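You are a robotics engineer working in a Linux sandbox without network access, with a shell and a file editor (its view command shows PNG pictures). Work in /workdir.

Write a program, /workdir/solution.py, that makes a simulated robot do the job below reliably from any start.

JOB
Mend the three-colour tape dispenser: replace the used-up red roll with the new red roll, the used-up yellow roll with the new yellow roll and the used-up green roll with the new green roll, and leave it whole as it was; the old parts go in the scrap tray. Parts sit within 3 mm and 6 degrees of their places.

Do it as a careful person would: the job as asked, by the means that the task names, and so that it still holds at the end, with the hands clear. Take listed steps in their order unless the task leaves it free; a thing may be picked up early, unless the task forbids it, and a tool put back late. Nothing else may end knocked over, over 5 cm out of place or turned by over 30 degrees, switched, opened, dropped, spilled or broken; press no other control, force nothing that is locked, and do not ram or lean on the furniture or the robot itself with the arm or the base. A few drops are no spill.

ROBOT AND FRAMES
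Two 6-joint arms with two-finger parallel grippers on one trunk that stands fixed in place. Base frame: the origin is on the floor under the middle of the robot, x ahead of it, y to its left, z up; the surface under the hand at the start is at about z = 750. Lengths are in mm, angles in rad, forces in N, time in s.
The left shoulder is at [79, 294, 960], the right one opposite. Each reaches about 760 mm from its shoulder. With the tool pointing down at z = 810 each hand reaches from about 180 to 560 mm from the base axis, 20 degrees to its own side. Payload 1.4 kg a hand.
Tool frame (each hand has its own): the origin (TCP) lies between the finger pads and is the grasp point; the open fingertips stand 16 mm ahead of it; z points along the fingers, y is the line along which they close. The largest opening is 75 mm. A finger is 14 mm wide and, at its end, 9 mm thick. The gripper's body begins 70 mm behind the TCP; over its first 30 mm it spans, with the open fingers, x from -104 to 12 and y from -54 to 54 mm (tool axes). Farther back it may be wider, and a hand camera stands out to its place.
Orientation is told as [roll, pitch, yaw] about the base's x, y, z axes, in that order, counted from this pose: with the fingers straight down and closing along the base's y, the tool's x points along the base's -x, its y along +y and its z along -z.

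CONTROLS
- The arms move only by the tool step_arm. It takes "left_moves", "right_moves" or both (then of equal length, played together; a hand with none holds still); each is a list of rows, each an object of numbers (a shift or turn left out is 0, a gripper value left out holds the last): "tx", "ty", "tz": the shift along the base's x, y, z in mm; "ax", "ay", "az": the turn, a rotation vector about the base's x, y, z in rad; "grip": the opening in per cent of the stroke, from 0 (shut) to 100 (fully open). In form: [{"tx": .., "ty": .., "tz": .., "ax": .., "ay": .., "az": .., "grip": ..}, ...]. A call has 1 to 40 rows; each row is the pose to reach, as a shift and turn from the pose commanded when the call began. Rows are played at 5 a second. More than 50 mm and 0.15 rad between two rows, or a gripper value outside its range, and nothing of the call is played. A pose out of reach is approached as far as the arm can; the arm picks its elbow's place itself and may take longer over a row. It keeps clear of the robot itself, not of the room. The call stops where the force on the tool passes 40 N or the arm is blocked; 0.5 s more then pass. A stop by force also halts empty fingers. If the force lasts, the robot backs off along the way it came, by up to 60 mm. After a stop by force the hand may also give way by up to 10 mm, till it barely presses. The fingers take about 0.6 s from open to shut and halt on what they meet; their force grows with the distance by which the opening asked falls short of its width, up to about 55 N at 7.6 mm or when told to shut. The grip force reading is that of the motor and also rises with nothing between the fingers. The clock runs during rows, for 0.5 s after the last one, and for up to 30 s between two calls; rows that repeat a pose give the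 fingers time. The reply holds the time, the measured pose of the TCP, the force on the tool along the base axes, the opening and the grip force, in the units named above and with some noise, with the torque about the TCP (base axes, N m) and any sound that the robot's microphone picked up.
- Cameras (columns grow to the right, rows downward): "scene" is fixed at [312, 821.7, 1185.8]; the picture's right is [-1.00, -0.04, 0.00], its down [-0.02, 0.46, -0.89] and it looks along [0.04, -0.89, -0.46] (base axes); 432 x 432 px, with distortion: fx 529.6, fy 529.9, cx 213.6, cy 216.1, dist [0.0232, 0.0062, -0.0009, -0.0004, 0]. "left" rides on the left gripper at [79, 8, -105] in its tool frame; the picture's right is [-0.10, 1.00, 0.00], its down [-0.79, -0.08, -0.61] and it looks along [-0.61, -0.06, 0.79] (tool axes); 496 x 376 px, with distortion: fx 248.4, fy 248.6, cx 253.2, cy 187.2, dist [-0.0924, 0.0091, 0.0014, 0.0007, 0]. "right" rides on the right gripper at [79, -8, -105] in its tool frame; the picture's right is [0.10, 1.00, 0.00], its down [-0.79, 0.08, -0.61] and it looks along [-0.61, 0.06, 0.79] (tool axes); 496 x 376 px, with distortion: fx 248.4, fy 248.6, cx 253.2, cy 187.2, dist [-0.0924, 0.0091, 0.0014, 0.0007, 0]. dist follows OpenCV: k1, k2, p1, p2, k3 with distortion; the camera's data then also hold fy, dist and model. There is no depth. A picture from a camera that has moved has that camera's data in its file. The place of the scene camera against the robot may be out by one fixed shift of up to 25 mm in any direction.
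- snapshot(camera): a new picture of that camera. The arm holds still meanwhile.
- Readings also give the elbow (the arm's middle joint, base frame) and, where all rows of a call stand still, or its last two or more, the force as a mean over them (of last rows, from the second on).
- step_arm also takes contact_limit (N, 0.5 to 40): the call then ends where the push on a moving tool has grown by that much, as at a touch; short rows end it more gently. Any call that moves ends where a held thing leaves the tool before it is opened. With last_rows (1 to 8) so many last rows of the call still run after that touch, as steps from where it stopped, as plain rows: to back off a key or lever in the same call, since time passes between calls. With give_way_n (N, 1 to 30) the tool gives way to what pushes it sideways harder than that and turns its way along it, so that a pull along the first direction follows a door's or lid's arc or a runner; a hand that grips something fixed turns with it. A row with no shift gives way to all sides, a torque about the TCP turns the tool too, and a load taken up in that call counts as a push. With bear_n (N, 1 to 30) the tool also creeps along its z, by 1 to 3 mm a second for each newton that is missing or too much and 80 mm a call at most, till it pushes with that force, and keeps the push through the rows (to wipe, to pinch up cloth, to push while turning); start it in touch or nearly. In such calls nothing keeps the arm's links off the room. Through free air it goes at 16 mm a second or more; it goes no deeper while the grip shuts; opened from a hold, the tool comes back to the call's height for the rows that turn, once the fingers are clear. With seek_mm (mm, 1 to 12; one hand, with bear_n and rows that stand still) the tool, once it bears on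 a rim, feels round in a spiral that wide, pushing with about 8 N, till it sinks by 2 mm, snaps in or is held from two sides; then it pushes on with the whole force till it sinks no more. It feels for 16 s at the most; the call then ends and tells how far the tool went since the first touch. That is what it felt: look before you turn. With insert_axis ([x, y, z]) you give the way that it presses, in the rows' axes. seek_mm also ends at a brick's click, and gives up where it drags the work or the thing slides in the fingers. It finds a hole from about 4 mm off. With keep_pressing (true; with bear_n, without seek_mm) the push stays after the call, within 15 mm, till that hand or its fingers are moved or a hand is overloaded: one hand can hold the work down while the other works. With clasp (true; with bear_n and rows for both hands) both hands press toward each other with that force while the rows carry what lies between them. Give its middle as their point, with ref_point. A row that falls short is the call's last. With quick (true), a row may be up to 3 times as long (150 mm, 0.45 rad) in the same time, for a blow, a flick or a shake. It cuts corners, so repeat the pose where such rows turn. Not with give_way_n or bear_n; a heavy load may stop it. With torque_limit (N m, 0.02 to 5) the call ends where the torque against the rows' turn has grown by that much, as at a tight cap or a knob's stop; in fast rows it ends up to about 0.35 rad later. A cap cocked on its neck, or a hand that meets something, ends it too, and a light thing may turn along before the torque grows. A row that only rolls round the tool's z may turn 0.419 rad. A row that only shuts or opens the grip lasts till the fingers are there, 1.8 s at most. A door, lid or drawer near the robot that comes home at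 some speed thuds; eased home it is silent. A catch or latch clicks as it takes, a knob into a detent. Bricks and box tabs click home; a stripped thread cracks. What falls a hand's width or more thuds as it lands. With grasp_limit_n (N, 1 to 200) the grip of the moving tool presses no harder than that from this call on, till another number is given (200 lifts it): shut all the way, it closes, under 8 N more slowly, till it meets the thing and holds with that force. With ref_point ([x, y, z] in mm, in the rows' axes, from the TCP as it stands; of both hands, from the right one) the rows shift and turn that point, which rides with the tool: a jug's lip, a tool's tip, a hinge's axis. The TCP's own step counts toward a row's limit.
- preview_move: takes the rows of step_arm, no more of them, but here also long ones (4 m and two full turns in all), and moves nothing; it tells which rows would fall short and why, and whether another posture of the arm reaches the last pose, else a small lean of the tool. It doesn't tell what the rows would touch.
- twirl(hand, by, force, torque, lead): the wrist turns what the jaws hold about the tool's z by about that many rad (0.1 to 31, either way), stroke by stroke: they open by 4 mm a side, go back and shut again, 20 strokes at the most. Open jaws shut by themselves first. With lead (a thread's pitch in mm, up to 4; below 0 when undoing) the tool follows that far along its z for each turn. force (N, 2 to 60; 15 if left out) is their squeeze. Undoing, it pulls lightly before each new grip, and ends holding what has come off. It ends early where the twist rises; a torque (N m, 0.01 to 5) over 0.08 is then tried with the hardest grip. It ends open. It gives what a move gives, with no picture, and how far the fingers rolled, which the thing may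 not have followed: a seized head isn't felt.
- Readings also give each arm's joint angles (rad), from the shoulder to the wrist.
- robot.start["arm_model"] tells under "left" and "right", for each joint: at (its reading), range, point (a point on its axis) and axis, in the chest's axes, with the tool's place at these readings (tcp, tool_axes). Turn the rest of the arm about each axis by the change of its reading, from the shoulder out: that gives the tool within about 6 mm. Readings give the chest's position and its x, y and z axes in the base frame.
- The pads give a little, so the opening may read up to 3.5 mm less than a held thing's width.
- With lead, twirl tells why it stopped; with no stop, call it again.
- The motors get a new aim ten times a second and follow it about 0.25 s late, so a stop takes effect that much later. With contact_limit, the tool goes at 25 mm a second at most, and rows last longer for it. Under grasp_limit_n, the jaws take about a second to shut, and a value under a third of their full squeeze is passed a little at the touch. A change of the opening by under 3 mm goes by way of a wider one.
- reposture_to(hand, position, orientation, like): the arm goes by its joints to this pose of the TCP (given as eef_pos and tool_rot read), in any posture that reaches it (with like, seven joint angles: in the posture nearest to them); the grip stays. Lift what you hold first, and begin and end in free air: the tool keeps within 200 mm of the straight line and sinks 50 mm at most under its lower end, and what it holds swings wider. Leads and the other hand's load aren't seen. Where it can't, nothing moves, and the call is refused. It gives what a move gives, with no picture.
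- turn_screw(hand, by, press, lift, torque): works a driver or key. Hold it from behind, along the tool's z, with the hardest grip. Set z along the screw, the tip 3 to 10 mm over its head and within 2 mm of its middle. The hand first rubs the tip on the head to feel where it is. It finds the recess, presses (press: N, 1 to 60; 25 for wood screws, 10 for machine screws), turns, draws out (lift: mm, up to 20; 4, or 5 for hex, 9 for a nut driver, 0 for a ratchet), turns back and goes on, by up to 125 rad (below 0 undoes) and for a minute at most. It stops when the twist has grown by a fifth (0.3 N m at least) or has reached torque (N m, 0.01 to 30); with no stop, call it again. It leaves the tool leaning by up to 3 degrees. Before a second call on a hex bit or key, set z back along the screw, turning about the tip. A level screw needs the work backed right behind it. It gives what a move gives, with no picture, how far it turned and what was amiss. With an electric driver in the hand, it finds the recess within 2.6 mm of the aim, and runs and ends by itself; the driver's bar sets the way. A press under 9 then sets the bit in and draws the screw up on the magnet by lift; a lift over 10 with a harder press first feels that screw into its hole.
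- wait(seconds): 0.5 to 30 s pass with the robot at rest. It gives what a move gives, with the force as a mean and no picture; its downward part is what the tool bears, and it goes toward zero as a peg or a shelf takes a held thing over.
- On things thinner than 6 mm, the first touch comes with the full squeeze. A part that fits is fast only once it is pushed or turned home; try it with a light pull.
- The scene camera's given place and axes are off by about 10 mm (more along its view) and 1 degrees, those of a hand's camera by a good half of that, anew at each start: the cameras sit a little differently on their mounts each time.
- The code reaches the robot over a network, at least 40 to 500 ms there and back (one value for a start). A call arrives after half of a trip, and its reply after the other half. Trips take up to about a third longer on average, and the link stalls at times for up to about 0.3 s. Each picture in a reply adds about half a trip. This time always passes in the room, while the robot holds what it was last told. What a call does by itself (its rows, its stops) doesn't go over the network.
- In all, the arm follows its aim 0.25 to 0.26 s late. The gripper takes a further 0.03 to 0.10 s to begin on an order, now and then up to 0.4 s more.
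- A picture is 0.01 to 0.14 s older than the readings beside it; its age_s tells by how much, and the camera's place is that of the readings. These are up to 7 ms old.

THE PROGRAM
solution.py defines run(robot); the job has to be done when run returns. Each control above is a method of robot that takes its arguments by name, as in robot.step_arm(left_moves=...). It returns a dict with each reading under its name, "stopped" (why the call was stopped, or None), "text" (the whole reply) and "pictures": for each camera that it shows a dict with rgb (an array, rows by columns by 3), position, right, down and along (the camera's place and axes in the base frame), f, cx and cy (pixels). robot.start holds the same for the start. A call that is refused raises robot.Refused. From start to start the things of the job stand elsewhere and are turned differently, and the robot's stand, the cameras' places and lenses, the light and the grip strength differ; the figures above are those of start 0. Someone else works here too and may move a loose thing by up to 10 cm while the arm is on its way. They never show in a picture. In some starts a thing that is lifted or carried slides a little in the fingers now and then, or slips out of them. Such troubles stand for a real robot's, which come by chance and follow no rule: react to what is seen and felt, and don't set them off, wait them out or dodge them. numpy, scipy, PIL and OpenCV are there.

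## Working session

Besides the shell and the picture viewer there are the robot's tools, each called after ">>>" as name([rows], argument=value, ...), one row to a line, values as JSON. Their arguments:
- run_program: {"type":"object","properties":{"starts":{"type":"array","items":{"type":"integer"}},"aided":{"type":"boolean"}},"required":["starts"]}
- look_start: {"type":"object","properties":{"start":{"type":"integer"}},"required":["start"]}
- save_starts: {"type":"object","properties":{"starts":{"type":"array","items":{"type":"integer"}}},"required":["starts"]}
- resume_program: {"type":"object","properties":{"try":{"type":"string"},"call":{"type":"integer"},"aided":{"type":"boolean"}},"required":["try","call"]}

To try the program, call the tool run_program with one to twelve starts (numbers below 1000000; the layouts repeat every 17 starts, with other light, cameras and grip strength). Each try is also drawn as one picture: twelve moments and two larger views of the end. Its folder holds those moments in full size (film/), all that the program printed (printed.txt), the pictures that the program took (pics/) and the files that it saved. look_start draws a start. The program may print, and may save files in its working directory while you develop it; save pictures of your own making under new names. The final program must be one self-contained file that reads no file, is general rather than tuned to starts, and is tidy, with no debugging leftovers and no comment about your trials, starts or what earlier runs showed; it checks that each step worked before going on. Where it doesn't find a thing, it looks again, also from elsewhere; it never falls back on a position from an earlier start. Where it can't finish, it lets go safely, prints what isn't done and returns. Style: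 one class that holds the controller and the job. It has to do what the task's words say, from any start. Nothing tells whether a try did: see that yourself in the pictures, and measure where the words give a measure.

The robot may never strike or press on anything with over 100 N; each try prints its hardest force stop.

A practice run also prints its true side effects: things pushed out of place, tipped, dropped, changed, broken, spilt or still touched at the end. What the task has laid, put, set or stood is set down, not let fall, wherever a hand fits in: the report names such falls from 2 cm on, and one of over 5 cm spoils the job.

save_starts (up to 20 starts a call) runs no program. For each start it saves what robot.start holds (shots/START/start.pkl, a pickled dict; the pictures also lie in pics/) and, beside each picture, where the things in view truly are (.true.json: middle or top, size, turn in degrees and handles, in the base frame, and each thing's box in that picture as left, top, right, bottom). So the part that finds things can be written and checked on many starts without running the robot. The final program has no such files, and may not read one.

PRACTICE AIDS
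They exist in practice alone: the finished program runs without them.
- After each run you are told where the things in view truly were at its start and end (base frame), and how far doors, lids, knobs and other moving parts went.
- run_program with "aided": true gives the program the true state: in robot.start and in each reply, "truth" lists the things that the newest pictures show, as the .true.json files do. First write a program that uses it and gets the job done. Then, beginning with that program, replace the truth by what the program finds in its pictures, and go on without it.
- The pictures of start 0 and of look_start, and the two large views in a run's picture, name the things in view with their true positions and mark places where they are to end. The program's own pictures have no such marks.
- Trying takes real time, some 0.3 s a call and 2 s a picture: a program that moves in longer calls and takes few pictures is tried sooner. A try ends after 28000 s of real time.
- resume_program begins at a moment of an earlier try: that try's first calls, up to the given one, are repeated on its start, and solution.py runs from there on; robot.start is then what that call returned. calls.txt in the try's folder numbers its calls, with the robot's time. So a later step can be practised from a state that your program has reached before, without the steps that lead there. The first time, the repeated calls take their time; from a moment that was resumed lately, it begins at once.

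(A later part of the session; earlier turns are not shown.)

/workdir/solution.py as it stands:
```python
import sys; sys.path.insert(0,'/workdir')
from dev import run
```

>>> run_program(starts=[181,182,183,184,185,186,187,188,189,190,191,192], aided=true)

```text
start 181: the program ran to its end; ended at 1661 s after 618 calls; force stops 0; side effects: none; picture: runs/035_start181/film.png
truly, at the start (base frame, mm): three-colour tape dispenser middle [475.0, 83.0, 778.0], turned -84.0 degrees; ribbed spindle middle [492.0, 139.0, 795.0], turned -89.0 degrees; ribbed spindle middle [498.0, 85.0, 795.0], turned -89.0 degrees; ribbed spindle middle [503.0, 32.0, 795.0], turned -89.0 degrees; red roll middle [403.0, -249.0, 763.0], turned -120.0 degrees; yellow roll middle [625.0, -92.0, 759.0], turned -85.0 degrees; green roll middle [409.0, -80.0, 759.0], turned -165.0 degrees; used-up red roll middle [492.0, 139.0, 795.0], turned 96.0 degrees; used-up yellow roll middle [498.0, 85.0, 795.0], turned 96.0 degrees; used-up green roll middle [503.0, 32.0, 795.0], turned 96.0 degrees; scrap top [444.0, 344.0, 754.0], turned -53.0 degrees; scrap tray middle [444.0, 344.0, 762.0], turned -53.0 degrees; stapler arm middle [431.0, -701.0, 791.0], turned to -0.0 degrees (shut 0.0, open 9.0); supply tray middle [476.0, -233.0, 756.0], turned -93.0 degrees; stapler middle [430.0, -700.0, 766.0], turned -20.0 degrees
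truly, at the end (base frame, mm): three-colour tape dispenser middle [475.0, 83.0, 778.0], turned -84.0 degrees; ribbed spindle middle [498.0, 86.0, 795.0], turned -174.0 degrees; ribbed spindle middle [503.0, 32.0, 795.0], turned -175.0 degrees; red roll middle [499.0, -112.0, 759.0], turned -170.0 degrees; yellow roll middle [498.0, 86.0, 795.0], turned -175.0 degrees; green roll middle [503.0, 32.0, 795.0], turned 5.0 degrees; used-up red roll middle [440.0, 306.0, 771.0], turned 82.0 degrees; used-up yellow roll middle [449.0, 381.0, 771.0], turned -98.0 degrees; used-up green roll middle [389.0, 330.0, 771.0], turned 82.0 degrees; scrap top [445.0, 344.0, 754.0], turned -53.0 degrees; scrap tray middle [445.0, 344.0, 762.0], turned -53.0 degrees; supply tray middle [476.0, -233.0, 756.0], turned -93.0 degrees; stapler arm middle [431.0, -701.0, 791.0], turned to -0.0 degrees (shut 0.0, open 9.0); stapler middle [430.0, -700.0, 766.0], turned -20.0 degrees
truly, parts that move: stapler arm turns from 0 (shut) to 9 (open) degrees: -0 at the start, -0 to -0 on the way, -0 at the end; tape end slides from 0 (shut) to 90 (open) mm: 0 at the start, 0 to 0 on the way, 0 at the end; front right aerial turns from 0 (shut) to -75 (open) degrees: -16.2 at the start, -16.2 to -16.2 on the way, -16.2 at the end; right aerial turns from 0 (shut) to -75 (open) degrees: -5.1 at the start, -5.1 to -5.1 on the way, -5.1 at the end; router power button slides from 0 (shut) to 2 (open) mm: -0 at the start, -0 to -0 on the way, -0 at the end
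forced drop
the spindle has fallen out of the new red roll
the spindle of the red roll is nowhere to be seen
the spindle of the red roll is nowhere to be seen
the spindle of the red roll is nowhere to be seen
the spindle of the red roll is nowhere to be seen
the spindle of the red roll is nowhere to be seen
the spindle of the red roll is nowhere to be seen
forced drop
the left hand closed to 54.7 mm at the new yellow roll
the spindle of the red roll is nowhere to be seen
the spindle of the red roll is nowhere to be seen
the spindle of the red roll is nowhere to be seen
the spindle of the red roll is nowhere to be seen
the spindle of the red roll is nowhere to be seen
the spindle of the red roll is nowhere to be seen
the spindle of the red roll is nowhere to be seen

start 182: the program ran to its end; ended at 750 s after 427 calls; force stops 0; side effects: none; picture: runs/035_start182/film.png
truly, at the start (base frame, mm): three-colour tape dispenser middle [297.0, 49.0, 778.0], turned -130.0 degrees; ribbed spindle middle [349.0, 76.0, 795.0], turned -135.0 degrees; ribbed spindle middle [314.0, 35.0, 795.0], turned -135.0 degrees; ribbed spindle middle [279.0, -7.0, 795.0], turned -135.0 degrees; red roll middle [232.0, -137.0, 759.0], turned -164.0 degrees; yellow roll middle [416.0, -126.0, 759.0], turned -4.0 degrees; green roll middle [324.0, -271.0, 763.0], turned -122.0 degrees; used-up red roll middle [349.0, 76.0, 795.0], turned 50.0 degrees; used-up yellow roll middle [314.0, 35.0, 795.0], turned 50.0 degrees; used-up green roll middle [279.0, -7.0, 795.0], turned 50.0 degrees; scrap top [415.0, 280.0, 754.0], turned -116.0 degrees; supply tray middle [308.0, -263.0, 756.0], turned -91.0 degrees; empty tape core middle [572.0, -16.0, 787.0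], turned 100.0 degrees; clear tape roll middle [551.0, -172.0, 756.0], turned -90.0 degrees; tape spindle middle [572.0, -13.0, 787.0], turned 90.0 degrees; tape dispenser middle [562.0, -13.0, 776.0], turned -90.0 degrees
truly, at the end (base frame, mm): three-colour tape dispenser middle [297.0, 49.0, 778.0], turned -130.0 degrees; ribbed spindle middle [350.0, 76.0, 795.0], turned 140.0 degrees; ribbed spindle middle [314.0, 34.0, 795.0], turned 140.0 degrees; ribbed spindle middle [280.0, -6.0, 795.0], turned 140.0 degrees; red roll middle [350.0, 76.0, 795.0], turned -40.0 degrees; yellow roll middle [314.0, 34.0, 795.0], turned 140.0 degrees; green roll middle [280.0, -6.0, 795.0], turned 140.0 degrees; used-up red roll middle [467.0, 263.0, 771.0], turned -115.0 degrees; used-up yellow roll middle [371.0, 306.0, 771.0], turned -116.0 degrees; used-up green roll middle [423.0, 308.0, 771.0], turned -71.0 degrees; scrap top [415.0, 280.0, 754.0], turned -116.0 degrees; supply tray middle [308.0, -263.0, 756.0], turned -91.0 degrees; scrap tray middle [415.0, 280.0, 762.0], turned -116.0 degrees; front right aerial middle [620.0, 353.0, 820.0], turned to -16.2 degrees (shut 0.0, open -75.0); network plug middle [626.0, 429.0, 779.0], turned -99.0 degrees; stapler arm middle [281.0, -750.0, 791.0], turned to -0.0 degrees (shut 0.0, open 9.0)
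truly, parts that move: front right aerial turns from 0 (shut) to -75 (open) degrees: -16.2 at the start, -16.2 to -16.2 on the way, -16.2 at the end; stapler arm turns from 0 (shut) to 9 (open) degrees: -0 at the start, -0 to -0 on the way, -0 at the end; tape end slides from 0 (shut) to 90 (open) mm: 0 at the start, 0 to 0 on the way, 0 at the end; right aerial turns from 0 (shut) to -75 (open) degrees: -5.1 at the start, -5.1 to -5.1 on the way, -5.1 at the end; pairing button slides from 0 (shut) to 2 (open) mm: -0 at the start, -0 to -0 on the way, -0 at the end; router power button slides from 0 (shut) to 2 (open) mm: -0 at the start, -0 to -0 on the way, -0 at the end
forced drop
The dispenser is mended.

start 183: the program ran to its end; ended at 1257 s after 639 calls; force stops 0; side effects: none; picture: runs/035_start183/film.png
truly, at the start (base frame, mm): three-colour tape dispenser middle [375.0, -9.0, 778.0], turned -128.0 degrees; ribbed spindle middle [426.0, 19.0, 795.0], turned -132.0 degrees; ribbed spindle middle [393.0, -23.0, 795.0], turned -132.0 degrees; ribbed spindle middle [360.0, -66.0, 795.0], turned -132.0 degrees; red roll middle [476.0, -284.0, 763.0], turned -52.0 degrees; yellow roll middle [340.0, -404.0, 759.0], turned 141.0 degrees; green roll middle [263.0, -193.0, 759.0], turned 84.0 degrees; used-up red roll middle [426.0, 19.0, 795.0], turned 53.0 degrees; used-up yellow roll middle [393.0, -23.0, 795.0], turned 53.0 degrees; used-up green roll middle [360.0, -66.0, 795.0], turned 53.0 degrees; scrap top [388.0, 237.0, 754.0], turned -85.0 degrees; supply tray middle [395.0, -290.0, 756.0], turned -90.0 degrees; scrap tray middle [388.0, 237.0, 762.0], turned -85.0 degrees; clear tape roll middle [601.0, -222.0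, 756.0], turned -90.0 degrees; tape dispenser middle [612.0, -63.0, 776.0], turned -90.0 degrees; front right aerial middle [670.0, 303.0, 820.0], turned to -16.2 degrees (shut 0.0, open -75.0)
truly, at the end (base frame, mm): three-colour tape dispenser middle [375.0, -9.0, 778.0], turned -128.0 degrees; ribbed spindle middle [426.0, 19.0, 795.0], turned -37.0 degrees; ribbed spindle middle [393.0, -23.0, 795.0], turned -38.0 degrees; ribbed spindle middle [360.0, -66.0, 795.0], turned 141.0 degrees; red roll middle [426.0, 19.0, 795.0], turned 143.0 degrees; yellow roll middle [393.0, -23.0, 795.0], turned -38.0 degrees; green roll middle [360.0, -66.0, 795.0], turned -39.0 degrees; used-up red roll middle [438.0, 250.0, 771.0], turned -86.0 degrees; used-up yellow roll middle [361.0, 240.0, 771.0], turned 95.0 degrees; used-up green roll middle [333.0, 271.0, 771.0], turned -130.0 degrees; scrap top [384.0, 240.0, 754.0], turned -86.0 degrees; supply tray middle [395.0, -290.0, 756.0], turned -90.0 degrees; scrap tray middle [384.0, 240.0, 762.0], turned -86.0 degrees; clear tape roll middle [601.0, -222.0, 756.0], turned -90.0 degrees; stapler arm middle [331.0, -801.0, 791.0], turned to -0.0 degrees (shut 0.0, open 9.0)
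truly, parts that move: front right aerial turns from 0 (shut) to -75 (open) degrees: -16.2 at the start, -16.2 to -16.2 on the way, -16.2 at the end; stapler arm turns from 0 (shut) to 9 (open) degrees: -0 at the start, -0 to -0 on the way, -0 at the end; tape end slides from 0 (shut) to 90 (open) mm: 0 at the start, 0 to 0 on the way, 0 at the end; right aerial turns from 0 (shut) to -75 (open) degrees: -5.1 at the start, -5.1 to -5.1 on the way, -5.1 at the end; pairing button slides from 0 (shut) to 2 (open) mm: -0 at the start, -0 to -0 on the way, -0 at the end; wi-fi button slides from 0 (shut) to 2 (open) mm: -0 at the start, -0 to -0 on the way, -0 at the end
forced drop
the spindle has fallen out of the new red roll
the right arm stopped: stopped in row 6 (right hand): the held thing left the tool; the commanded pose is now the measured one
the right arm stopped: stopped in row 19 (right hand): the held thing left the tool; the commanded pose is now the measured one
the place in the scrap tray is taken
forced drop
The dispenser is mended.

start 184: the program ran to its end; ended at 1032 s after 540 calls; force stops 0; side effects: none; picture: runs/035_start184/film.png
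truly, at the start (base frame, mm): three-colour tape dispenser middle [462.0, -36.0, 778.0], turned -58.0 degrees; ribbed spindle middle [453.0, 22.0, 795.0], turned -62.0 degrees; ribbed spindle middle [482.0, -24.0, 795.0], turned -62.0 degrees; ribbed spindle middle [510.0, -70.0, 795.0], turned -62.0 degrees; red roll middle [418.0, -298.0, 763.0], turned -85.0 degrees; yellow roll middle [486.0, -375.0, 759.0], turned 50.0 degrees; green roll middle [505.0, -274.0, 763.0], turned 25.0 degrees; used-up red roll middle [453.0, 22.0, 795.0], turned 123.0 degrees; used-up yellow roll middle [482.0, -24.0, 795.0], turned 123.0 degrees; used-up green roll middle [510.0, -70.0, 795.0], turned 123.0 degrees; scrap top [411.0, 190.0, 754.0], turned -98.0 degrees; scrap tray middle [411.0, 190.0, 762.0], turned -98.0 degrees; supply tray middle [418.0, -297.0, 756.0], turned -85.0 degrees; clear tape roll middle [651.0, -222.0, 756.0], turned -90.0 degrees; empty tape core middle [672.0, -67.0, 787.0], turned 100.0 degrees; tape spindle middle [672.0, -63.0, 787.0], turned 90.0 degrees
truly, at the end (base frame, mm): three-colour tape dispenser middle [462.0, -36.0, 778.0], turned -58.0 degrees; ribbed spindle middle [480.0, 39.0, 781.0], turned 120.0 degrees; ribbed spindle middle [482.0, -24.0, 795.0], turned 31.0 degrees; ribbed spindle middle [509.0, -69.0, 795.0], turned 32.0 degrees; red roll middle [334.0, -166.0, 759.0], turned 1.0 degrees; yellow roll middle [482.0, -24.0, 795.0], turned 32.0 degrees; green roll middle [509.0, -69.0, 795.0], turned -148.0 degrees; used-up red roll middle [480.0, 39.0, 781.0], turned 120.0 degrees; used-up yellow roll middle [490.0, 164.0, 771.0], turned 80.0 degrees; used-up green roll middle [411.0, 153.0, 771.0], turned 126.0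 degrees; scrap top [439.0, 173.0, 754.0], turned -99.0 degrees; scrap tray middle [439.0, 173.0, 762.0], turned -99.0 degrees; tape spindle middle [672.0, -63.0, 787.0], turned 90.0 degrees; tape dispenser middle [662.0, -63.0, 776.0], turned -90.0 degrees; empty tape core middle [672.0, -67.0, 787.0], turned 100.0 degrees; supply tray middle [418.0, -298.0, 756.0], turned -85.0 degrees
truly, parts that move: front right aerial turns from 0 (shut) to -75 (open) degrees: -16.2 at the start, -16.2 to -16.2 on the way, -16.2 at the end; right aerial turns from 0 (shut) to -75 (open) degrees: -5.1 at the start, -5.1 to -5.1 on the way, -5.1 at the end; tape end slides from 0 (shut) to 90 (open) mm: 0 at the start, 0 to 0 on the way, 0 at the end
forced drop
the used-up red roll lies where neither hand can take it
the used-up red roll lies where neither hand can take it
the used-up red roll lies where neither hand can take it
the used-up red roll lies where neither hand can take it
the used-up red roll lies where neither hand can take it
the used-up red roll lies where neither hand can take it
forced drop
the spindle has fallen out of the new yellow roll
the left hand does not get hold of the spindle of the yellow roll
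the right hand does not see the spindle of the yellow roll
the scrap tray was not where it had been
forced drop
the used-up red roll lies where neither hand can take it
the used-up red roll lies where neither hand can take it
the used-up red roll lies where neither hand can take it
the used-up red roll lies where neither hand can take it

start 185: the program ran to its end; ended at 1467 s after 663 calls; force stops 0; side effects: tp core0 was dropped, not set down; picture: runs/035_start185/film.png
truly, at the start (base frame, mm): three-colour tape dispenser middle [338.0, -117.0, 778.0], turned -108.0 degrees; ribbed spindle middle [377.0, -73.0, 795.0], turned -113.0 degrees; ribbed spindle middle [360.0, -124.0, 795.0], turned -113.0 degrees; ribbed spindle middle [343.0, -176.0, 795.0], turned -113.0 degrees; red roll middle [450.0, -461.0, 759.0], turned -106.0 degrees; yellow roll middle [380.0, -316.0, 763.0], turned -169.0 degrees; green roll middle [504.0, -245.0, 759.0], turned 160.0 degrees; used-up red roll middle [377.0, -73.0, 795.0], turned 72.0 degrees; used-up yellow roll middle [360.0, -124.0, 795.0], turned 72.0 degrees; used-up green roll middle [343.0, -176.0, 795.0], turned 72.0 degrees; scrap top [413.0, 132.0, 754.0], turned -58.0 degrees; scrap tray middle [413.0, 132.0, 762.0], turned -58.0 degrees; supply tray middle [395.0, -340.0, 756.0], turned -90.0 degrees; clear tape roll middle [601.0, -272.0, 756.0], turned -90.0 degrees; tape spindle middle [622.0, -113.0, 787.0], turned 90.0 degrees; empty tape core middle [622.0, -117.0, 787.0], turned 100.0 degrees
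truly, at the end (base frame, mm): three-colour tape dispenser middle [338.0, -117.0, 778.0], turned -108.0 degrees; ribbed spindle middle [378.0, -72.0, 795.0], turned 162.0 degrees; ribbed spindle middle [361.0, -124.0, 795.0], turned -18.0 degrees; ribbed spindle middle [343.0, -176.0, 795.0], turned 162.0 degrees; red roll middle [378.0, -72.0, 795.0], turned 162.0 degrees; yellow roll middle [361.0, -124.0, 795.0], turned 162.0 degrees; green roll middle [343.0, -176.0, 795.0], turned 162.0 degrees; used-up red roll middle [360.0, 138.0, 763.0], turned -131.0 degrees; used-up yellow roll middle [435.0, 143.0, 771.0], turned 78.0 degrees; used-up green roll middle [385.0, 84.0, 771.0], turned -103.0 degrees; scrap top [413.0, 132.0, 754.0], turned -58.0 degrees; supply tray middle [391.0, -340.0, 756.0], turned -90.0 degrees; scrap tray middle [413.0, 132.0, 762.0], turned -58.0 degrees; tape end middle [577.0, -271.0, 756.0], slid to 0.0 (shut 0.0, open 90.0); clear tape roll middle [601.0, -272.0, 756.0], turned -90.0 degrees; front right aerial middle [670.0, 253.0, 820.0], turned to -16.2 degrees (shut 0.0, open -75.0)
truly, parts that move: front right aerial turns from 0 (shut) to -75 (open) degrees: -16.2 at the start, -16.2 to -16.2 on the way, -16.2 at the end; tape end slides from 0 (shut) to 90 (open) mm: 0 at the start, 0 to 0 on the way, 0 at the end; pairing button slides from 0 (shut) to 2 (open) mm: -0 at the start, -0 to -0 on the way, -0 at the end; right aerial turns from 0 (shut) to -75 (open) degrees: -5.1 at the start, -5.1 to -5.1 on the way, -5.1 at the end; router power button slides from 0 (shut) to 2 (open) mm: -0 at the start, -0 to -0 on the way, -0 at the end; stapler arm turns from 0 (shut) to 9 (open) degrees: -0 at the start, -0 to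 -0 on the way, -0 at the end
forced drop
forced drop
the spindle has fallen out of the new yellow roll
the spindle of the yellow roll is not where it was
the spindle of the yellow roll is not where it was
the spindle of the yellow roll is not where it was
the spindle of the yellow roll is not where it was
The dispenser is mended.

start 186: the program ran to its end; ended at 938 s after 458 calls; force stops 0; side effects: tp spindle1 is still touched; picture: runs/035_start186/film.png
truly, at the start (base frame, mm): three-colour tape dispenser middle [325.0, 48.0, 778.0], turned -105.0 degrees; ribbed spindle middle [361.0, 94.0, 795.0], turned -109.0 degrees; ribbed spindle middle [348.0, 42.0, 795.0], turned -109.0 degrees; ribbed spindle middle [334.0, -11.0, 795.0], turned -109.0 degrees; red roll middle [485.0, -93.0, 759.0], turned -120.0 degrees; yellow roll middle [363.0, -362.0, 759.0], turned -138.0 degrees; green roll middle [315.0, -126.0, 759.0], turned -80.0 degrees; used-up red roll middle [361.0, 94.0, 795.0], turned 76.0 degrees; used-up yellow roll middle [348.0, 42.0, 795.0], turned 76.0 degrees; used-up green roll middle [334.0, -11.0, 795.0], turned 76.0 degrees; scrap top [300.0, 262.0, 754.0], turned -86.0 degrees; scrap tray middle [300.0, 262.0, 762.0], turned -86.0 degrees; supply tray middle [345.0, -240.0, 756.0], turned -90.0 degrees; tape spindle middle [572.0, -13.0, 787.0], turned 90.0 degrees; empty tape core middle [572.0, -17.0, 787.0], turned 100.0 degrees; tape dispenser middle [562.0, -13.0, 776.0], turned -90.0 degrees
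truly, at the end (base frame, mm): three-colour tape dispenser middle [326.0, 47.0, 778.0], turned -105.0 degrees; ribbed spindle middle [361.0, 95.0, 795.0], turned -15.0 degrees; ribbed spindle middle [319.0, 395.0, 984.0], turned -82.0 degrees; ribbed spindle middle [334.0, -11.0, 795.0], turned -15.0 degrees; red roll middle [361.0, 95.0, 795.0], turned -15.0 degrees; yellow roll middle [436.0, -105.0, 759.0], turned -70.0 degrees; green roll middle [313.0, -132.0, 759.0], turned -84.0 degrees; used-up red roll middle [356.0, 271.0, 771.0], turned -86.0 degrees; used-up yellow roll middle [272.0, 234.0, 771.0], turned 4.0 degrees; used-up green roll middle [334.0, -11.0, 795.0], turned -13.0 degrees; scrap tray middle [300.0, 262.0, 762.0], turned -86.0 degrees; supply tray middle [358.0, -260.0, 756.0], turned -81.0 degrees; front right aerial middle [620.0, 353.0, 820.0], turned to -16.2 degrees (shut 0.0, open -75.0); network plug middle [626.0, 429.0, 779.0], turned -99.0 degrees; stapler arm middle [281.0, -751.0, 791.0], turned to -0.0 degrees (shut 0.0, open 9.0); tape end middle [527.0, -171.0, 756.0], slid to 0.0 (shut 0.0, open 90.0)
truly, parts that move: front right aerial turns from 0 (shut) to -75 (open) degrees: -16.2 at the start, -16.2 to -16.2 on the way, -16.2 at the end; stapler arm turns from 0 (shut) to 9 (open) degrees: -0 at the start, -0 to -0 on the way, -0 at the end; tape end slides from 0 (shut) to 90 (open) mm: 0 at the start, 0 to 0 on the way, 0 at the end; router power button slides from 0 (shut) to 2 (open) mm: -0 at the start, -0 to -0 on the way, -0 at the end; right aerial turns from 0 (shut) to -75 (open) degrees: -5.1 at the start, -5.1 to -5.1 on the way, -5.1 at the end; pairing button slides from 0 (shut) to 2 (open) mm: -0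 at the start, -0 to -0 on the way, -0 at the end; wi-fi button slides from 0 (shut) to 2 (open) mm: -0 at the start, -0 to -0 on the way, -0 at the end
forced drop
the spindle has fallen out of the new red roll
the spindle of the red roll is not where it was
forced drop
the spindle has fallen out of the new yellow roll
the right hand does not get hold of the spindle of the yellow roll
the right hand does not get hold of the new yellow roll
the right hand does not get hold of the new yellow roll
the spindle of the yellow roll is not where it was
a place is out of the left hand's reach
a place is out of the left hand's reach
a place is out of the left hand's reach
a place is out of the left hand's reach
a place is out of the left hand's reach
a place is out of the left hand's reach
a place is out of the left hand's reach
a place is out of the left hand's reach

start 187: the program ran to its end; ended at 1310 s after 693 calls; force stops 0; side effects: none; picture: runs/035_start187/film.png
truly, at the start (base frame, mm): three-colour tape dispenser middle [370.0, 90.0, 778.0], turned -143.0 degrees; ribbed spindle middle [427.0, 105.0, 795.0], turned -147.0 degrees; ribbed spindle middle [384.0, 72.0, 795.0], turned -147.0 degrees; ribbed spindle middle [341.0, 40.0, 795.0], turned -147.0 degrees; red roll middle [572.0, -43.0, 759.0], turned -55.0 degrees; yellow roll middle [265.0, -298.0, 759.0], turned 68.0 degrees; green roll middle [370.0, -93.0, 759.0], turned 177.0 degrees; used-up red roll middle [427.0, 105.0, 795.0], turned 38.0 degrees; used-up yellow roll middle [384.0, 72.0, 795.0], turned 38.0 degrees; used-up green roll middle [341.0, 40.0, 795.0], turned 38.0 degrees; scrap top [471.0, 338.0, 754.0], turned -86.0 degrees; scrap tray middle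 [471.0, 338.0, 762.0], turned -86.0 degrees; supply tray middle [471.0, -228.0, 756.0], turned -95.0 degrees; tape spindle middle [622.0, 37.0, 787.0], turned 90.0 degrees; empty tape core middle [622.0, 34.0, 787.0], turned 100.0 degrees; tape dispenser middle [612.0, 37.0, 776.0], turned -90.0 degrees
truly, at the end (base frame, mm): three-colour tape dispenser middle [370.0, 90.0, 778.0], turned -143.0 degrees; ribbed spindle middle [428.0, 105.0, 795.0], turned 127.0 degrees; ribbed spindle middle [384.0, 71.0, 795.0], turned 127.0 degrees; ribbed spindle middle [719.0, -68.0, 776.0], turned 4.0 degrees; red roll middle [428.0, 105.0, 795.0], turned 127.0 degrees; yellow roll middle [384.0, 71.0, 795.0], turned -53.0 degrees; green roll middle [719.0, -70.0, 776.0], turned -175.0 degrees; used-up red roll middle [522.0, 346.0, 771.0], turned -86.0 degrees; used-up yellow roll middle [421.0, 338.0, 771.0], turned -86.0 degrees; used-up green roll middle [472.0, 343.0, 771.0], turned -86.0 degrees; scrap top [471.0, 338.0, 754.0], turned -86.0 degrees; tape spindle middle [622.0, 37.0, 787.0], turned 90.0 degrees; empty tape core middle [622.0, 34.0, 787.0], turned 100.0 degrees; tape dispenser middle [612.0, 37.0, 776.0], turned -90.0 degrees; clear tape roll middle [601.0, -122.0, 756.0], turned -90.0 degrees; supply tray middle [471.0, -228.0, 756.0], turned -95.0 degrees
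truly, parts that move: front right aerial turns from 0 (shut) to -75 (open) degrees: -16.2 at the start, -16.2 to -16.2 on the way, -16.2 at the end; stapler arm turns from 0 (shut) to 9 (open) degrees: -0 at the start, -0 to -0 on the way, -0 at the end; tape end slides from 0 (shut) to 90 (open) mm: 0 at the start, 0 to 0 on the way, 0 at the end; right aerial turns from 0 (shut) to -75 (open) degrees: -5.1 at the start, -5.1 to -5.1 on the way, -5.1 at the end
forced drop
forced drop
the spindle has fallen out of the new yellow roll
the spindle of the yellow roll is out of the right hand's reach
the left hand does not get hold of the spindle of the yellow roll
the left hand does not get hold of the spindle of the yellow roll
forced drop
the new green roll lies where neither hand can take it
the new green roll lies where neither hand can take it
the new green roll lies where neither hand can take it
the new green roll lies where neither hand can take it
the new green roll lies where neither hand can take it
the new green roll lies where neither hand can take it
the new green roll lies where neither hand can take it
the new green roll lies where neither hand can take it
the new green roll lies where neither hand can take it
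the new green roll lies where neither hand can take it

start 188: the program ran to its end; ended at 1443 s after 637 calls; force stops 0; side effects: tp spindle1 is still touched; tp core0 was dropped, not set down; picture: runs/035_start188/film.png
truly, at the start (base frame, mm): three-colour tape dispenser middle [326.0, -95.0, 778.0], turned -81.0 degrees; ribbed spindle middle [341.0, -38.0, 795.0], turned -86.0 degrees; ribbed spindle middle [349.0, -92.0, 795.0], turned -86.0 degrees; ribbed spindle middle [357.0, -145.0, 795.0], turned -86.0 degrees; red roll middle [493.0, -200.0, 759.0], turned 99.0 degrees; yellow roll middle [347.0, -333.0, 763.0], turned -116.0 degrees; green roll middle [370.0, -428.0, 759.0], turned -16.0 degrees; used-up red roll middle [341.0, -38.0, 795.0], turned 99.0 degrees; used-up yellow roll middle [349.0, -92.0, 795.0], turned 99.0 degrees; used-up green roll middle [357.0, -145.0, 795.0], turned 99.0 degrees; scrap top [422.0, 154.0, 754.0], turned -120.0 degrees; supply tray middle [349.0, -346.0, 756.0], turned -90.0 degrees; scrap tray middle [422.0, 154.0, 762.0], turned -120.0 degrees; clear tape roll middle [551.0, -272.0, 756.0], turned -90.0 degrees; empty tape core middle [572.0, -117.0, 787.0], turned 100.0 degrees; tape spindle middle [572.0, -113.0, 787.0], turned 90.0 degrees
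truly, at the end (base frame, mm): three-colour tape dispenser middle [327.0, -95.0, 778.0], turned -81.0 degrees; ribbed spindle middle [341.0, -37.0, 795.0], turned -171.0 degrees; ribbed spindle middle [357.0, -144.0, 795.0], turned -171.0 degrees; red roll middle [341.0, -37.0, 795.0], turned 9.0 degrees; yellow roll middle [180.0, -3.0, 776.0], turned -152.0 degrees; green roll middle [357.0, -144.0, 795.0], turned 9.0 degrees; used-up red roll middle [456.0, 184.0, 771.0], turned 67.0 degrees; used-up yellow roll middle [382.0, 185.0, 771.0], turned -120.0 degrees; used-up green roll middle [455.0, 111.0, 771.0], turned -120.0 degrees; scrap top [422.0, 154.0, 754.0], turned -120.0 degrees; scrap tray middle [422.0, 154.0, 762.0], turned -120.0 degrees; supply tray middle [382.0, -333.0, 756.0], turned -117.0 degrees; tape dispenser middle [562.0, -113.0, 776.0], turned -90.0 degrees; tape spindle middle [572.0, -113.0, 787.0], turned 90.0 degrees; empty tape core middle [572.0, -117.0, 787.0], turned 100.0 degrees; clear tape roll middle [560.0, -304.0, 756.0], turned -85.0 degrees
truly, parts that move: front right aerial turns from 0 (shut) to -75 (open) degrees: -16.2 at the start, -16.2 to -16.2 on the way, -16.2 at the end; tape end slides from 0 (shut) to 90 (open) mm: 0 at the start, 0 to 0 on the way, 0 at the end; right aerial turns from 0 (shut) to -75 (open) degrees: -5.1 at the start, -5.1 to -5.1 on the way, -5.1 at the end; front left aerial turns from 0 (shut) to 75 (open) degrees: 63.7 at the start, 63.7 to 63.7 on the way, 63.7 at the end; pairing button slides from 0 (shut) to 2 (open) mm: -0 at the start, -0 to -0 on the way, -0 at the end; router power button slides from 0 (shut) to 2 (open) mm: -0 at the start, -0 to -0 on the way, -0 at the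 end; wi-fi button slides from 0 (shut) to 2 (open) mm: -0 at the start, -0 to -0 on the way, -0 at the end; cable flap turns from 0 (shut) to 100 (open) degrees: 27 at the start, 27 to 27 on the way, 27 at the end
forced drop
forced drop
the spindle has fallen out of the new yellow roll
the new yellow roll lies where neither hand can take it
the new yellow roll lies where neither hand can take it
the new yellow roll lies where neither hand can take it
the new yellow roll lies where neither hand can take it
the new yellow roll lies where neither hand can take it
the new yellow roll lies where neither hand can take it
the right hand does not get hold of the new green roll
forced drop
the left hand closed to 55.9 mm at the new green roll
the left hand closed to 56.4 mm at the new green roll
the new yellow roll lies where neither hand can take it
the new yellow roll lies where neither hand can take it
the new yellow roll lies where neither hand can take it
the new yellow roll lies where neither hand can take it

start 189: the program ran to its end; ended at 839 s after 450 calls; force stops 0; side effects: none; picture: runs/035_start189/film.png
truly, at the start (base frame, mm): three-colour tape dispenser middle [349.0, 109.0, 778.0], turned -35.0 degrees; ribbed spindle middle [318.0, 159.0, 795.0], turned -40.0 degrees; ribbed spindle middle [362.0, 128.0, 795.0], turned -40.0 degrees; ribbed spindle middle [406.0, 97.0, 795.0], turned -40.0 degrees; red roll middle [395.0, -140.0, 763.0], turned -90.0 degrees; yellow roll middle [318.0, -145.0, 763.0], turned 103.0 degrees; green roll middle [354.0, -259.0, 759.0], turned 147.0 degrees; used-up red roll middle [318.0, 159.0, 795.0], turned 146.0 degrees; used-up yellow roll middle [362.0, 128.0, 795.0], turned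 146.0 degrees; used-up green roll middle [406.0, 97.0, 795.0], turned 146.0 degrees; scrap top [486.0, 331.0, 754.0], turned -102.0 degrees; supply tray middle [395.0, -140.0, 756.0], turned -90.0 degrees; scrap tray middle [486.0, 331.0, 762.0], turned -102.0 degrees; clear tape roll middle [601.0, -72.0, 756.0], turned -90.0 degrees; tape spindle middle [622.0, 87.0, 787.0], turned 90.0 degrees; empty tape core middle [622.0, 84.0, 787.0], turned 100.0 degrees
truly, at the end (base frame, mm): three-colour tape dispenser middle [349.0, 109.0, 778.0], turned -35.0 degrees; ribbed spindle middle [319.0, 158.0, 795.0], turned -126.0 degrees; ribbed spindle middle [362.0, 128.0, 795.0], turned -125.0 degrees; ribbed spindle middle [406.0, 97.0, 795.0], turned -124.0 degrees; red roll middle [319.0, 158.0, 795.0], turned 54.0 degrees; yellow roll middle [362.0, 128.0, 795.0], turned -125.0 degrees; green roll middle [406.0, 97.0, 795.0], turned 56.0 degrees; used-up red roll middle [538.0, 326.0, 771.0], turned -102.0 degrees; used-up yellow roll middle [436.0, 347.0, 771.0], turned -101.0 degrees; used-up green roll middle [488.0, 332.0, 771.0], turned 78.0 degrees; scrap top [486.0, 331.0, 754.0], turned -102.0 degrees; scrap tray middle [486.0, 331.0, 762.0], turned -102.0 degrees; stapler arm middle [331.0, -650.0, 791.0], turned to -0.0 degrees (shut 0.0, open 9.0); stapler middle [330.0, -650.0, 766.0], turned -20.0 degrees; supply tray middle [400.0, -134.0, 756.0], turned -89.0 degrees; highlighter middle [490.0, -650.0, 759.0], turned -10.0 degrees
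truly, parts that move: front right aerial turns from 0 (shut) to -75 (open) degrees: -16.2 at the start, -16.2 to -16.2 on the way, -16.2 at the end; stapler arm turns from 0 (shut) to 9 (open) degrees: -0 at the start, -0 to -0 on the way, -0 at the end; tape end slides from 0 (shut) to 90 (open) mm: 0 at the start, 0 to 0 on the way, 0 at the end; right aerial turns from 0 (shut) to -75 (open) degrees: -5.1 at the start, -5.1 to -5.1 on the way, -5.1 at the end
forced drop
forced drop
The dispenser is mended.

start 190: the program ran to its end; ended at 1033 s after 495 calls; force stops 0; side effects: none; picture: runs/035_start190/film.png
truly, at the start (base frame, mm): three-colour tape dispenser middle [313.0, 83.0, 778.0], turned -93.0 degrees; ribbed spindle middle [339.0, 136.0, 795.0], turned -97.0 degrees; ribbed spindle middle [336.0, 82.0, 795.0], turned -97.0 degrees; ribbed spindle middle [333.0, 28.0, 795.0], turned -97.0 degrees; red roll middle [336.0, -65.0, 759.0], turned -174.0 degrees; yellow roll middle [541.0, 126.0, 759.0], turned 168.0 degrees; green roll middle [465.0, -294.0, 759.0], turned -32.0 degrees; used-up red roll middle [339.0, 136.0, 795.0], turned 88.0 degrees; used-up yellow roll middle [336.0, 82.0, 795.0], turned 88.0 degrees; used-up green roll middle [333.0, 28.0, 795.0], turned 88.0 degrees; scrap top [401.0, 344.0, 754.0], turned -95.0 degrees; scrap tray middle [401.0, 344.0, 762.0], turned -95.0 degrees; supply tray middle [395.0, -190.0, 756.0], turned -90.0 degrees; tape spindle middle [622.0, 37.0, 787.0], turned 90.0 degrees; empty tape core middle [622.0, 34.0, 787.0], turned 100.0 degrees; tape dispenser middle [612.0, 37.0, 776.0], turned -90.0 degrees
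truly, at the end (base frame, mm): three-colour tape dispenser middle [313.0, 83.0, 778.0], turned -93.0 degrees; ribbed spindle middle [339.0, 136.0, 795.0], turned 177.0 degrees; ribbed spindle middle [752.0, 150.0, 764.0], turned -28.0 degrees; ribbed spindle middle [334.0, 29.0, 795.0], turned 178.0 degrees; red roll middle [339.0, 136.0, 795.0], turned -3.0 degrees; yellow roll middle [763.0, 204.0, 759.0], turned -158.0 degrees; green roll middle [334.0, 29.0, 795.0], turned -2.0 degrees; used-up red roll middle [453.0, 346.0, 771.0], turned -95.0 degrees; used-up yellow roll middle [345.0, 347.0, 771.0], turned 85.0 degrees; used-up green roll middle [401.0, 348.0, 771.0], turned -95.0 degrees; scrap top [401.0, 344.0, 754.0], turned -95.0 degrees; scrap tray middle [401.0, 344.0, 762.0], turned -95.0 degrees; supply tray middle [398.0, -190.0, 756.0], turned -90.0 degrees; stapler arm middle [331.0, -700.0, 791.0], turned to -0.0 degrees (shut 0.0, open 9.0); stapler middle [330.0, -700.0, 766.0], turned -20.0 degrees; front right aerial middle [670.0, 403.0, 820.0], turned to -16.2 degrees (shut 0.0, open -75.0)
truly, parts that move: front right aerial turns from 0 (shut) to -75 (open) degrees: -16.2 at the start, -16.2 to -16.2 on the way, -16.2 at the end; stapler arm turns from 0 (shut) to 9 (open) degrees: -0 at the start, -0 to -0 on the way, -0 at the end; tape end slides from 0 (shut) to 90 (open) mm: 0 at the start, 0 to 0 on the way, 0 at the end; right aerial turns from 0 (shut) to -75 (open) degrees: -5.1 at the start, -5.1 to -5.1 on the way, -5.1 at the end; router power button slides from 0 (shut) to 2 (open) mm: -0 at the start, -0 to -0 on the way, -0 at the end
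forced drop
the spindle has fallen out of the new yellow roll
the new yellow roll lies where neither hand can take it
the new yellow roll lies where neither hand can take it
the new yellow roll lies where neither hand can take it
the new yellow roll lies where neither hand can take it
the new yellow roll lies where neither hand can take it
the new yellow roll lies where neither hand can take it
forced drop
the new yellow roll lies where neither hand can take it
the new yellow roll lies where neither hand can take it
the new yellow roll lies where neither hand can take it
the new yellow roll lies where neither hand can take it
the new yellow roll lies where neither hand can take it
the new yellow roll lies where neither hand can take it
the new yellow roll lies where neither hand can take it
Not done: the new yellow roll is not in its bay.

start 191: the program ran to its end; ended at 1902 s after 851 calls; force stops 0; side effects: tp dispenser is still touched; picture: runs/035_start191/film.png
truly, at the start (base frame, mm): three-colour tape dispenser middle [434.0, 32.0, 778.0], turned -83.0 degrees; ribbed spindle middle [450.0, 88.0, 795.0], turned -87.0 degrees; ribbed spindle middle [457.0, 35.0, 795.0], turned -87.0 degrees; ribbed spindle middle [464.0, -19.0, 795.0], turned -87.0 degrees; red roll middle [499.0, -121.0, 759.0], turned -4.0 degrees; yellow roll middle [331.0, -157.0, 759.0], turned -103.0 degrees; green roll middle [377.0, -328.0, 759.0], turned -12.0 degrees; used-up red roll middle [450.0, 88.0, 795.0], turned 98.0 degrees; used-up yellow roll middle [457.0, 35.0, 795.0], turned 98.0 degrees; used-up green roll middle [464.0, -19.0, 795.0], turned 98.0 degrees; scrap top [367.0, 261.0, 754.0], turned -108.0 degrees; supply tray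 middle [395.0, -240.0, 756.0], turned -90.0 degrees; scrap tray middle [367.0, 261.0, 762.0], turned -108.0 degrees; clear tape roll middle [601.0, -172.0, 756.0], turned -90.0 degrees; tape spindle middle [622.0, -13.0, 787.0], turned 90.0 degrees; empty tape core middle [622.0, -17.0, 787.0], turned 100.0 degrees
truly, at the end (base frame, mm): three-colour tape dispenser middle [434.0, 31.0, 778.0], turned -82.0 degrees; ribbed spindle middle [450.0, 89.0, 795.0], turned -173.0 degrees; ribbed spindle middle [457.0, 35.0, 795.0], turned 8.0 degrees; ribbed spindle middle [351.0, 135.0, 769.0], turned 46.0 degrees; red roll middle [450.0, 89.0, 795.0], turned -173.0 degrees; yellow roll middle [457.0, 35.0, 795.0], turned -172.0 degrees; green roll middle [451.0, -18.0, 790.0], turned 7.0 degrees; used-up red roll middle [417.0, 240.0, 771.0], turned 72.0 degrees; used-up yellow roll middle [344.0, 266.0, 771.0], turned 72.0 degrees; used-up green roll middle [376.0, 282.0, 771.0], turned 116.0 degrees; scrap top [367.0, 261.0, 754.0], turned -108.0 degrees; tape dispenser middle [612.0, -13.0, 776.0], turned -90.0 degrees; empty tape core middle [622.0, -17.0, 787.0], turned 100.0 degrees; tape spindle middle [622.0, -13.0, 787.0], turned 90.0 degrees; tape end middle [577.0, -171.0, 756.0], slid to 0.0 (shut 0.0, open 90.0); clear tape roll middle [601.0, -172.0, 756.0], turned -90.0 degrees
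truly, parts that move: stapler arm turns from 0 (shut) to 9 (open) degrees: -0 at the start, -0 to -0 on the way, -0 at the end; front right aerial turns from 0 (shut) to -75 (open) degrees: -16.2 at the start, -16.2 to -16.2 on the way, -16.2 at the end; tape end slides from 0 (shut) to 90 (open) mm: 0 at the start, 0 to 0 on the way, 0 at the end; right aerial turns from 0 (shut) to -75 (open) degrees: -5.1 at the start, -5.1 to -5.1 on the way, -5.1 at the end
forced drop
forced drop
the spindle has fallen out of the new yellow roll
the right hand does not get hold of the new yellow roll
the left hand closed to 50.3 mm at the new yellow roll
the left hand closed to 43.1 mm at the new yellow roll
forced drop
the new green roll does not sit in its bay
the new green roll does not sit in its bay
the new green roll does not sit in its bay
the left hand does not get hold of the new green roll
the left hand does not get hold of the new green roll
the left hand does not get hold of the new green roll
the left hand does not get hold of the new green roll
the left hand does not get hold of the new green roll
the left hand does not get hold of the new green roll
the left hand does not get hold of the new green roll

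start 192: the program ran to its end; ended at 893 s after 445 calls; force stops 1, the hardest at 46 N; side effects: none; picture: runs/035_start192/film.png
truly, at the start (base frame, mm): three-colour tape dispenser middle [371.0, 147.0, 778.0], turned -145.0 degrees; ribbed spindle middle [429.0, 159.0, 795.0], turned -150.0 degrees; ribbed spindle middle [384.0, 128.0, 795.0], turned -150.0 degrees; ribbed spindle middle [340.0, 98.0, 795.0], turned -150.0 degrees; red roll middle [308.0, -262.0, 759.0], turned 74.0 degrees; yellow roll middle [492.0, -243.0, 759.0], turned -88.0 degrees; green roll middle [360.0, -116.0, 763.0], turned -103.0 degrees; used-up red roll middle [429.0, 159.0, 795.0], turned 35.0 degrees; used-up yellow roll middle [384.0, 128.0, 795.0], turned 35.0 degrees; used-up green roll middle [340.0, 98.0, 795.0], turned 35.0 degrees; scrap top [356.0, 364.0, 754.0], turned -102.0 degrees; supply tray middle [407.0, -135.0, 756.0], turned -88.0 degrees; scrap tray middle [356.0, 364.0, 762.0], turned -102.0 degrees; clear tape roll middle [601.0, -72.0, 756.0], turned -90.0 degrees; empty tape core middle [622.0, 83.0, 787.0], turned 100.0 degrees; tape spindle middle [622.0, 87.0, 787.0], turned 90.0 degrees
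truly, at the end (base frame, mm): three-colour tape dispenser middle [371.0, 147.0, 778.0], turned -145.0 degrees; ribbed spindle middle [429.0, 159.0, 795.0], turned -56.0 degrees; ribbed spindle middle [385.0, 129.0, 795.0], turned 124.0 degrees; ribbed spindle middle [340.0, 97.0, 795.0], turned 124.0 degrees; red roll middle [429.0, 159.0, 795.0], turned 124.0 degrees; yellow roll middle [385.0, 129.0, 795.0], turned 124.0 degrees; green roll middle [340.0, 97.0, 795.0], turned -56.0 degrees; used-up red roll middle [410.0, 362.0, 771.0], turned -102.0 degrees; used-up yellow roll middle [337.0, 381.0, 763.0], turned 63.0 degrees; used-up green roll middle [384.0, 337.0, 771.0], turned 123.0 degrees; scrap top [358.0, 368.0, 754.0], turned -102.0 degrees; scrap tray middle [358.0, 368.0, 762.0], turned -102.0 degrees; stapler arm middle [331.0, -651.0, 791.0], turned to -0.0 degrees (shut 0.0, open 9.0); stapler middle [330.0, -650.0, 766.0], turned -20.0 degrees; supply tray middle [407.0, -134.0, 756.0], turned -88.0 degrees; highlighter middle [490.0, -650.0, 759.0], turned -10.0 degrees
truly, parts that move: front right aerial turns from 0 (shut) to -75 (open) degrees: -16.2 at the start, -16.2 to -16.2 on the way, -16.2 at the end; tape end slides from 0 (shut) to 90 (open) mm: 0 at the start, 0 to 0 on the way, 0 at the end; stapler arm turns from 0 (shut) to 9 (open) degrees: -0 at the start, -0 to -0 on the way, -0 at the end
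forced drop
the left arm stopped: stopped in row 14 (left hand): the force on the tool passed its limit at 46 N (the readings are from after the stop); the commanded pose is now the measured one
forced drop
The dispenser is mended.
```

```bash
cd /workdir; ls; wc -l solution.py old/solution_033.py src/*.py; cat src/[a-z]_*.py | cmp - old/solution_033.py && echo same; ls runs | tail -30
```

```text
C
G
H
L
S
S2
V
__pycache__
base.py
dev.py
drops.py
fit0.py
fit1.pkl
fit1.py
fit2.py
fit3.py
fit4.py
fit5.pkl
fit5.py
lg.py
lk.py
mock.py
mont.py
old
pics
reach.py
runs
shots
show_truth.py
solution.py
src
start0
sub.py
t_34.py
t_a.py
t_bay.py
t_bias.py
t_black.py
t_black2.py
t_body.py
t_cost.py
t_creep.py
t_edge.py
t_edge2.py
t_find.py
t_geo.py
t_guard.py
t_guard2.py
t_guard3.py
t_hand.py
t_held.py
t_ho.py
t_ho2.py
t_ho3.py
t_insp.py
t_jam.py
t_jam2.py
t_jam3.py
t_jam4.py
t_lag.py
t_loose.py
t_loose2.py
t_meet.py
t_moved.py
t_nose.py
t_nose2.py
t_paint.py
t_paint2.py
t_paint3.py
t_paint4.py
t_pairs.py
t_pairs2.py
t_pairs3.py
t_plan.py
t_pm.py
t_roles.py
t_room.py
t_room2.py
t_seatg.py
t_sp.py
t_sp2.py
t_spot.py
t_tray.py
v
vis.py
x_body.py
x_body2.py
x_drop.py
x_lag.py
zoom.py
     2 solution.py
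  1955 old/solution_033.py
   222 src/a_geometry.py
   145 src/b_vision.py
   228 src/c_models.py
   192 src/d_find.py
   253 src/e_robot.py
   329 src/f_see.py
   213 src/g_plan.py
   373 src/h_job.py
  3912 total
same
033_start144
033_start145
033_start146
033_start147
033_start148
033_start149
034_start150
034_start151
034_start152
034_start153
034_start154
034_start159
034_start160
034_start163
034_start164
034_start167
034_start168
034_start180
035_start181
035_start182
035_start183
035_start184
035_start185
035_start186
035_start187
035_start188
035_start189
035_start190
035_start191
035_start192
```

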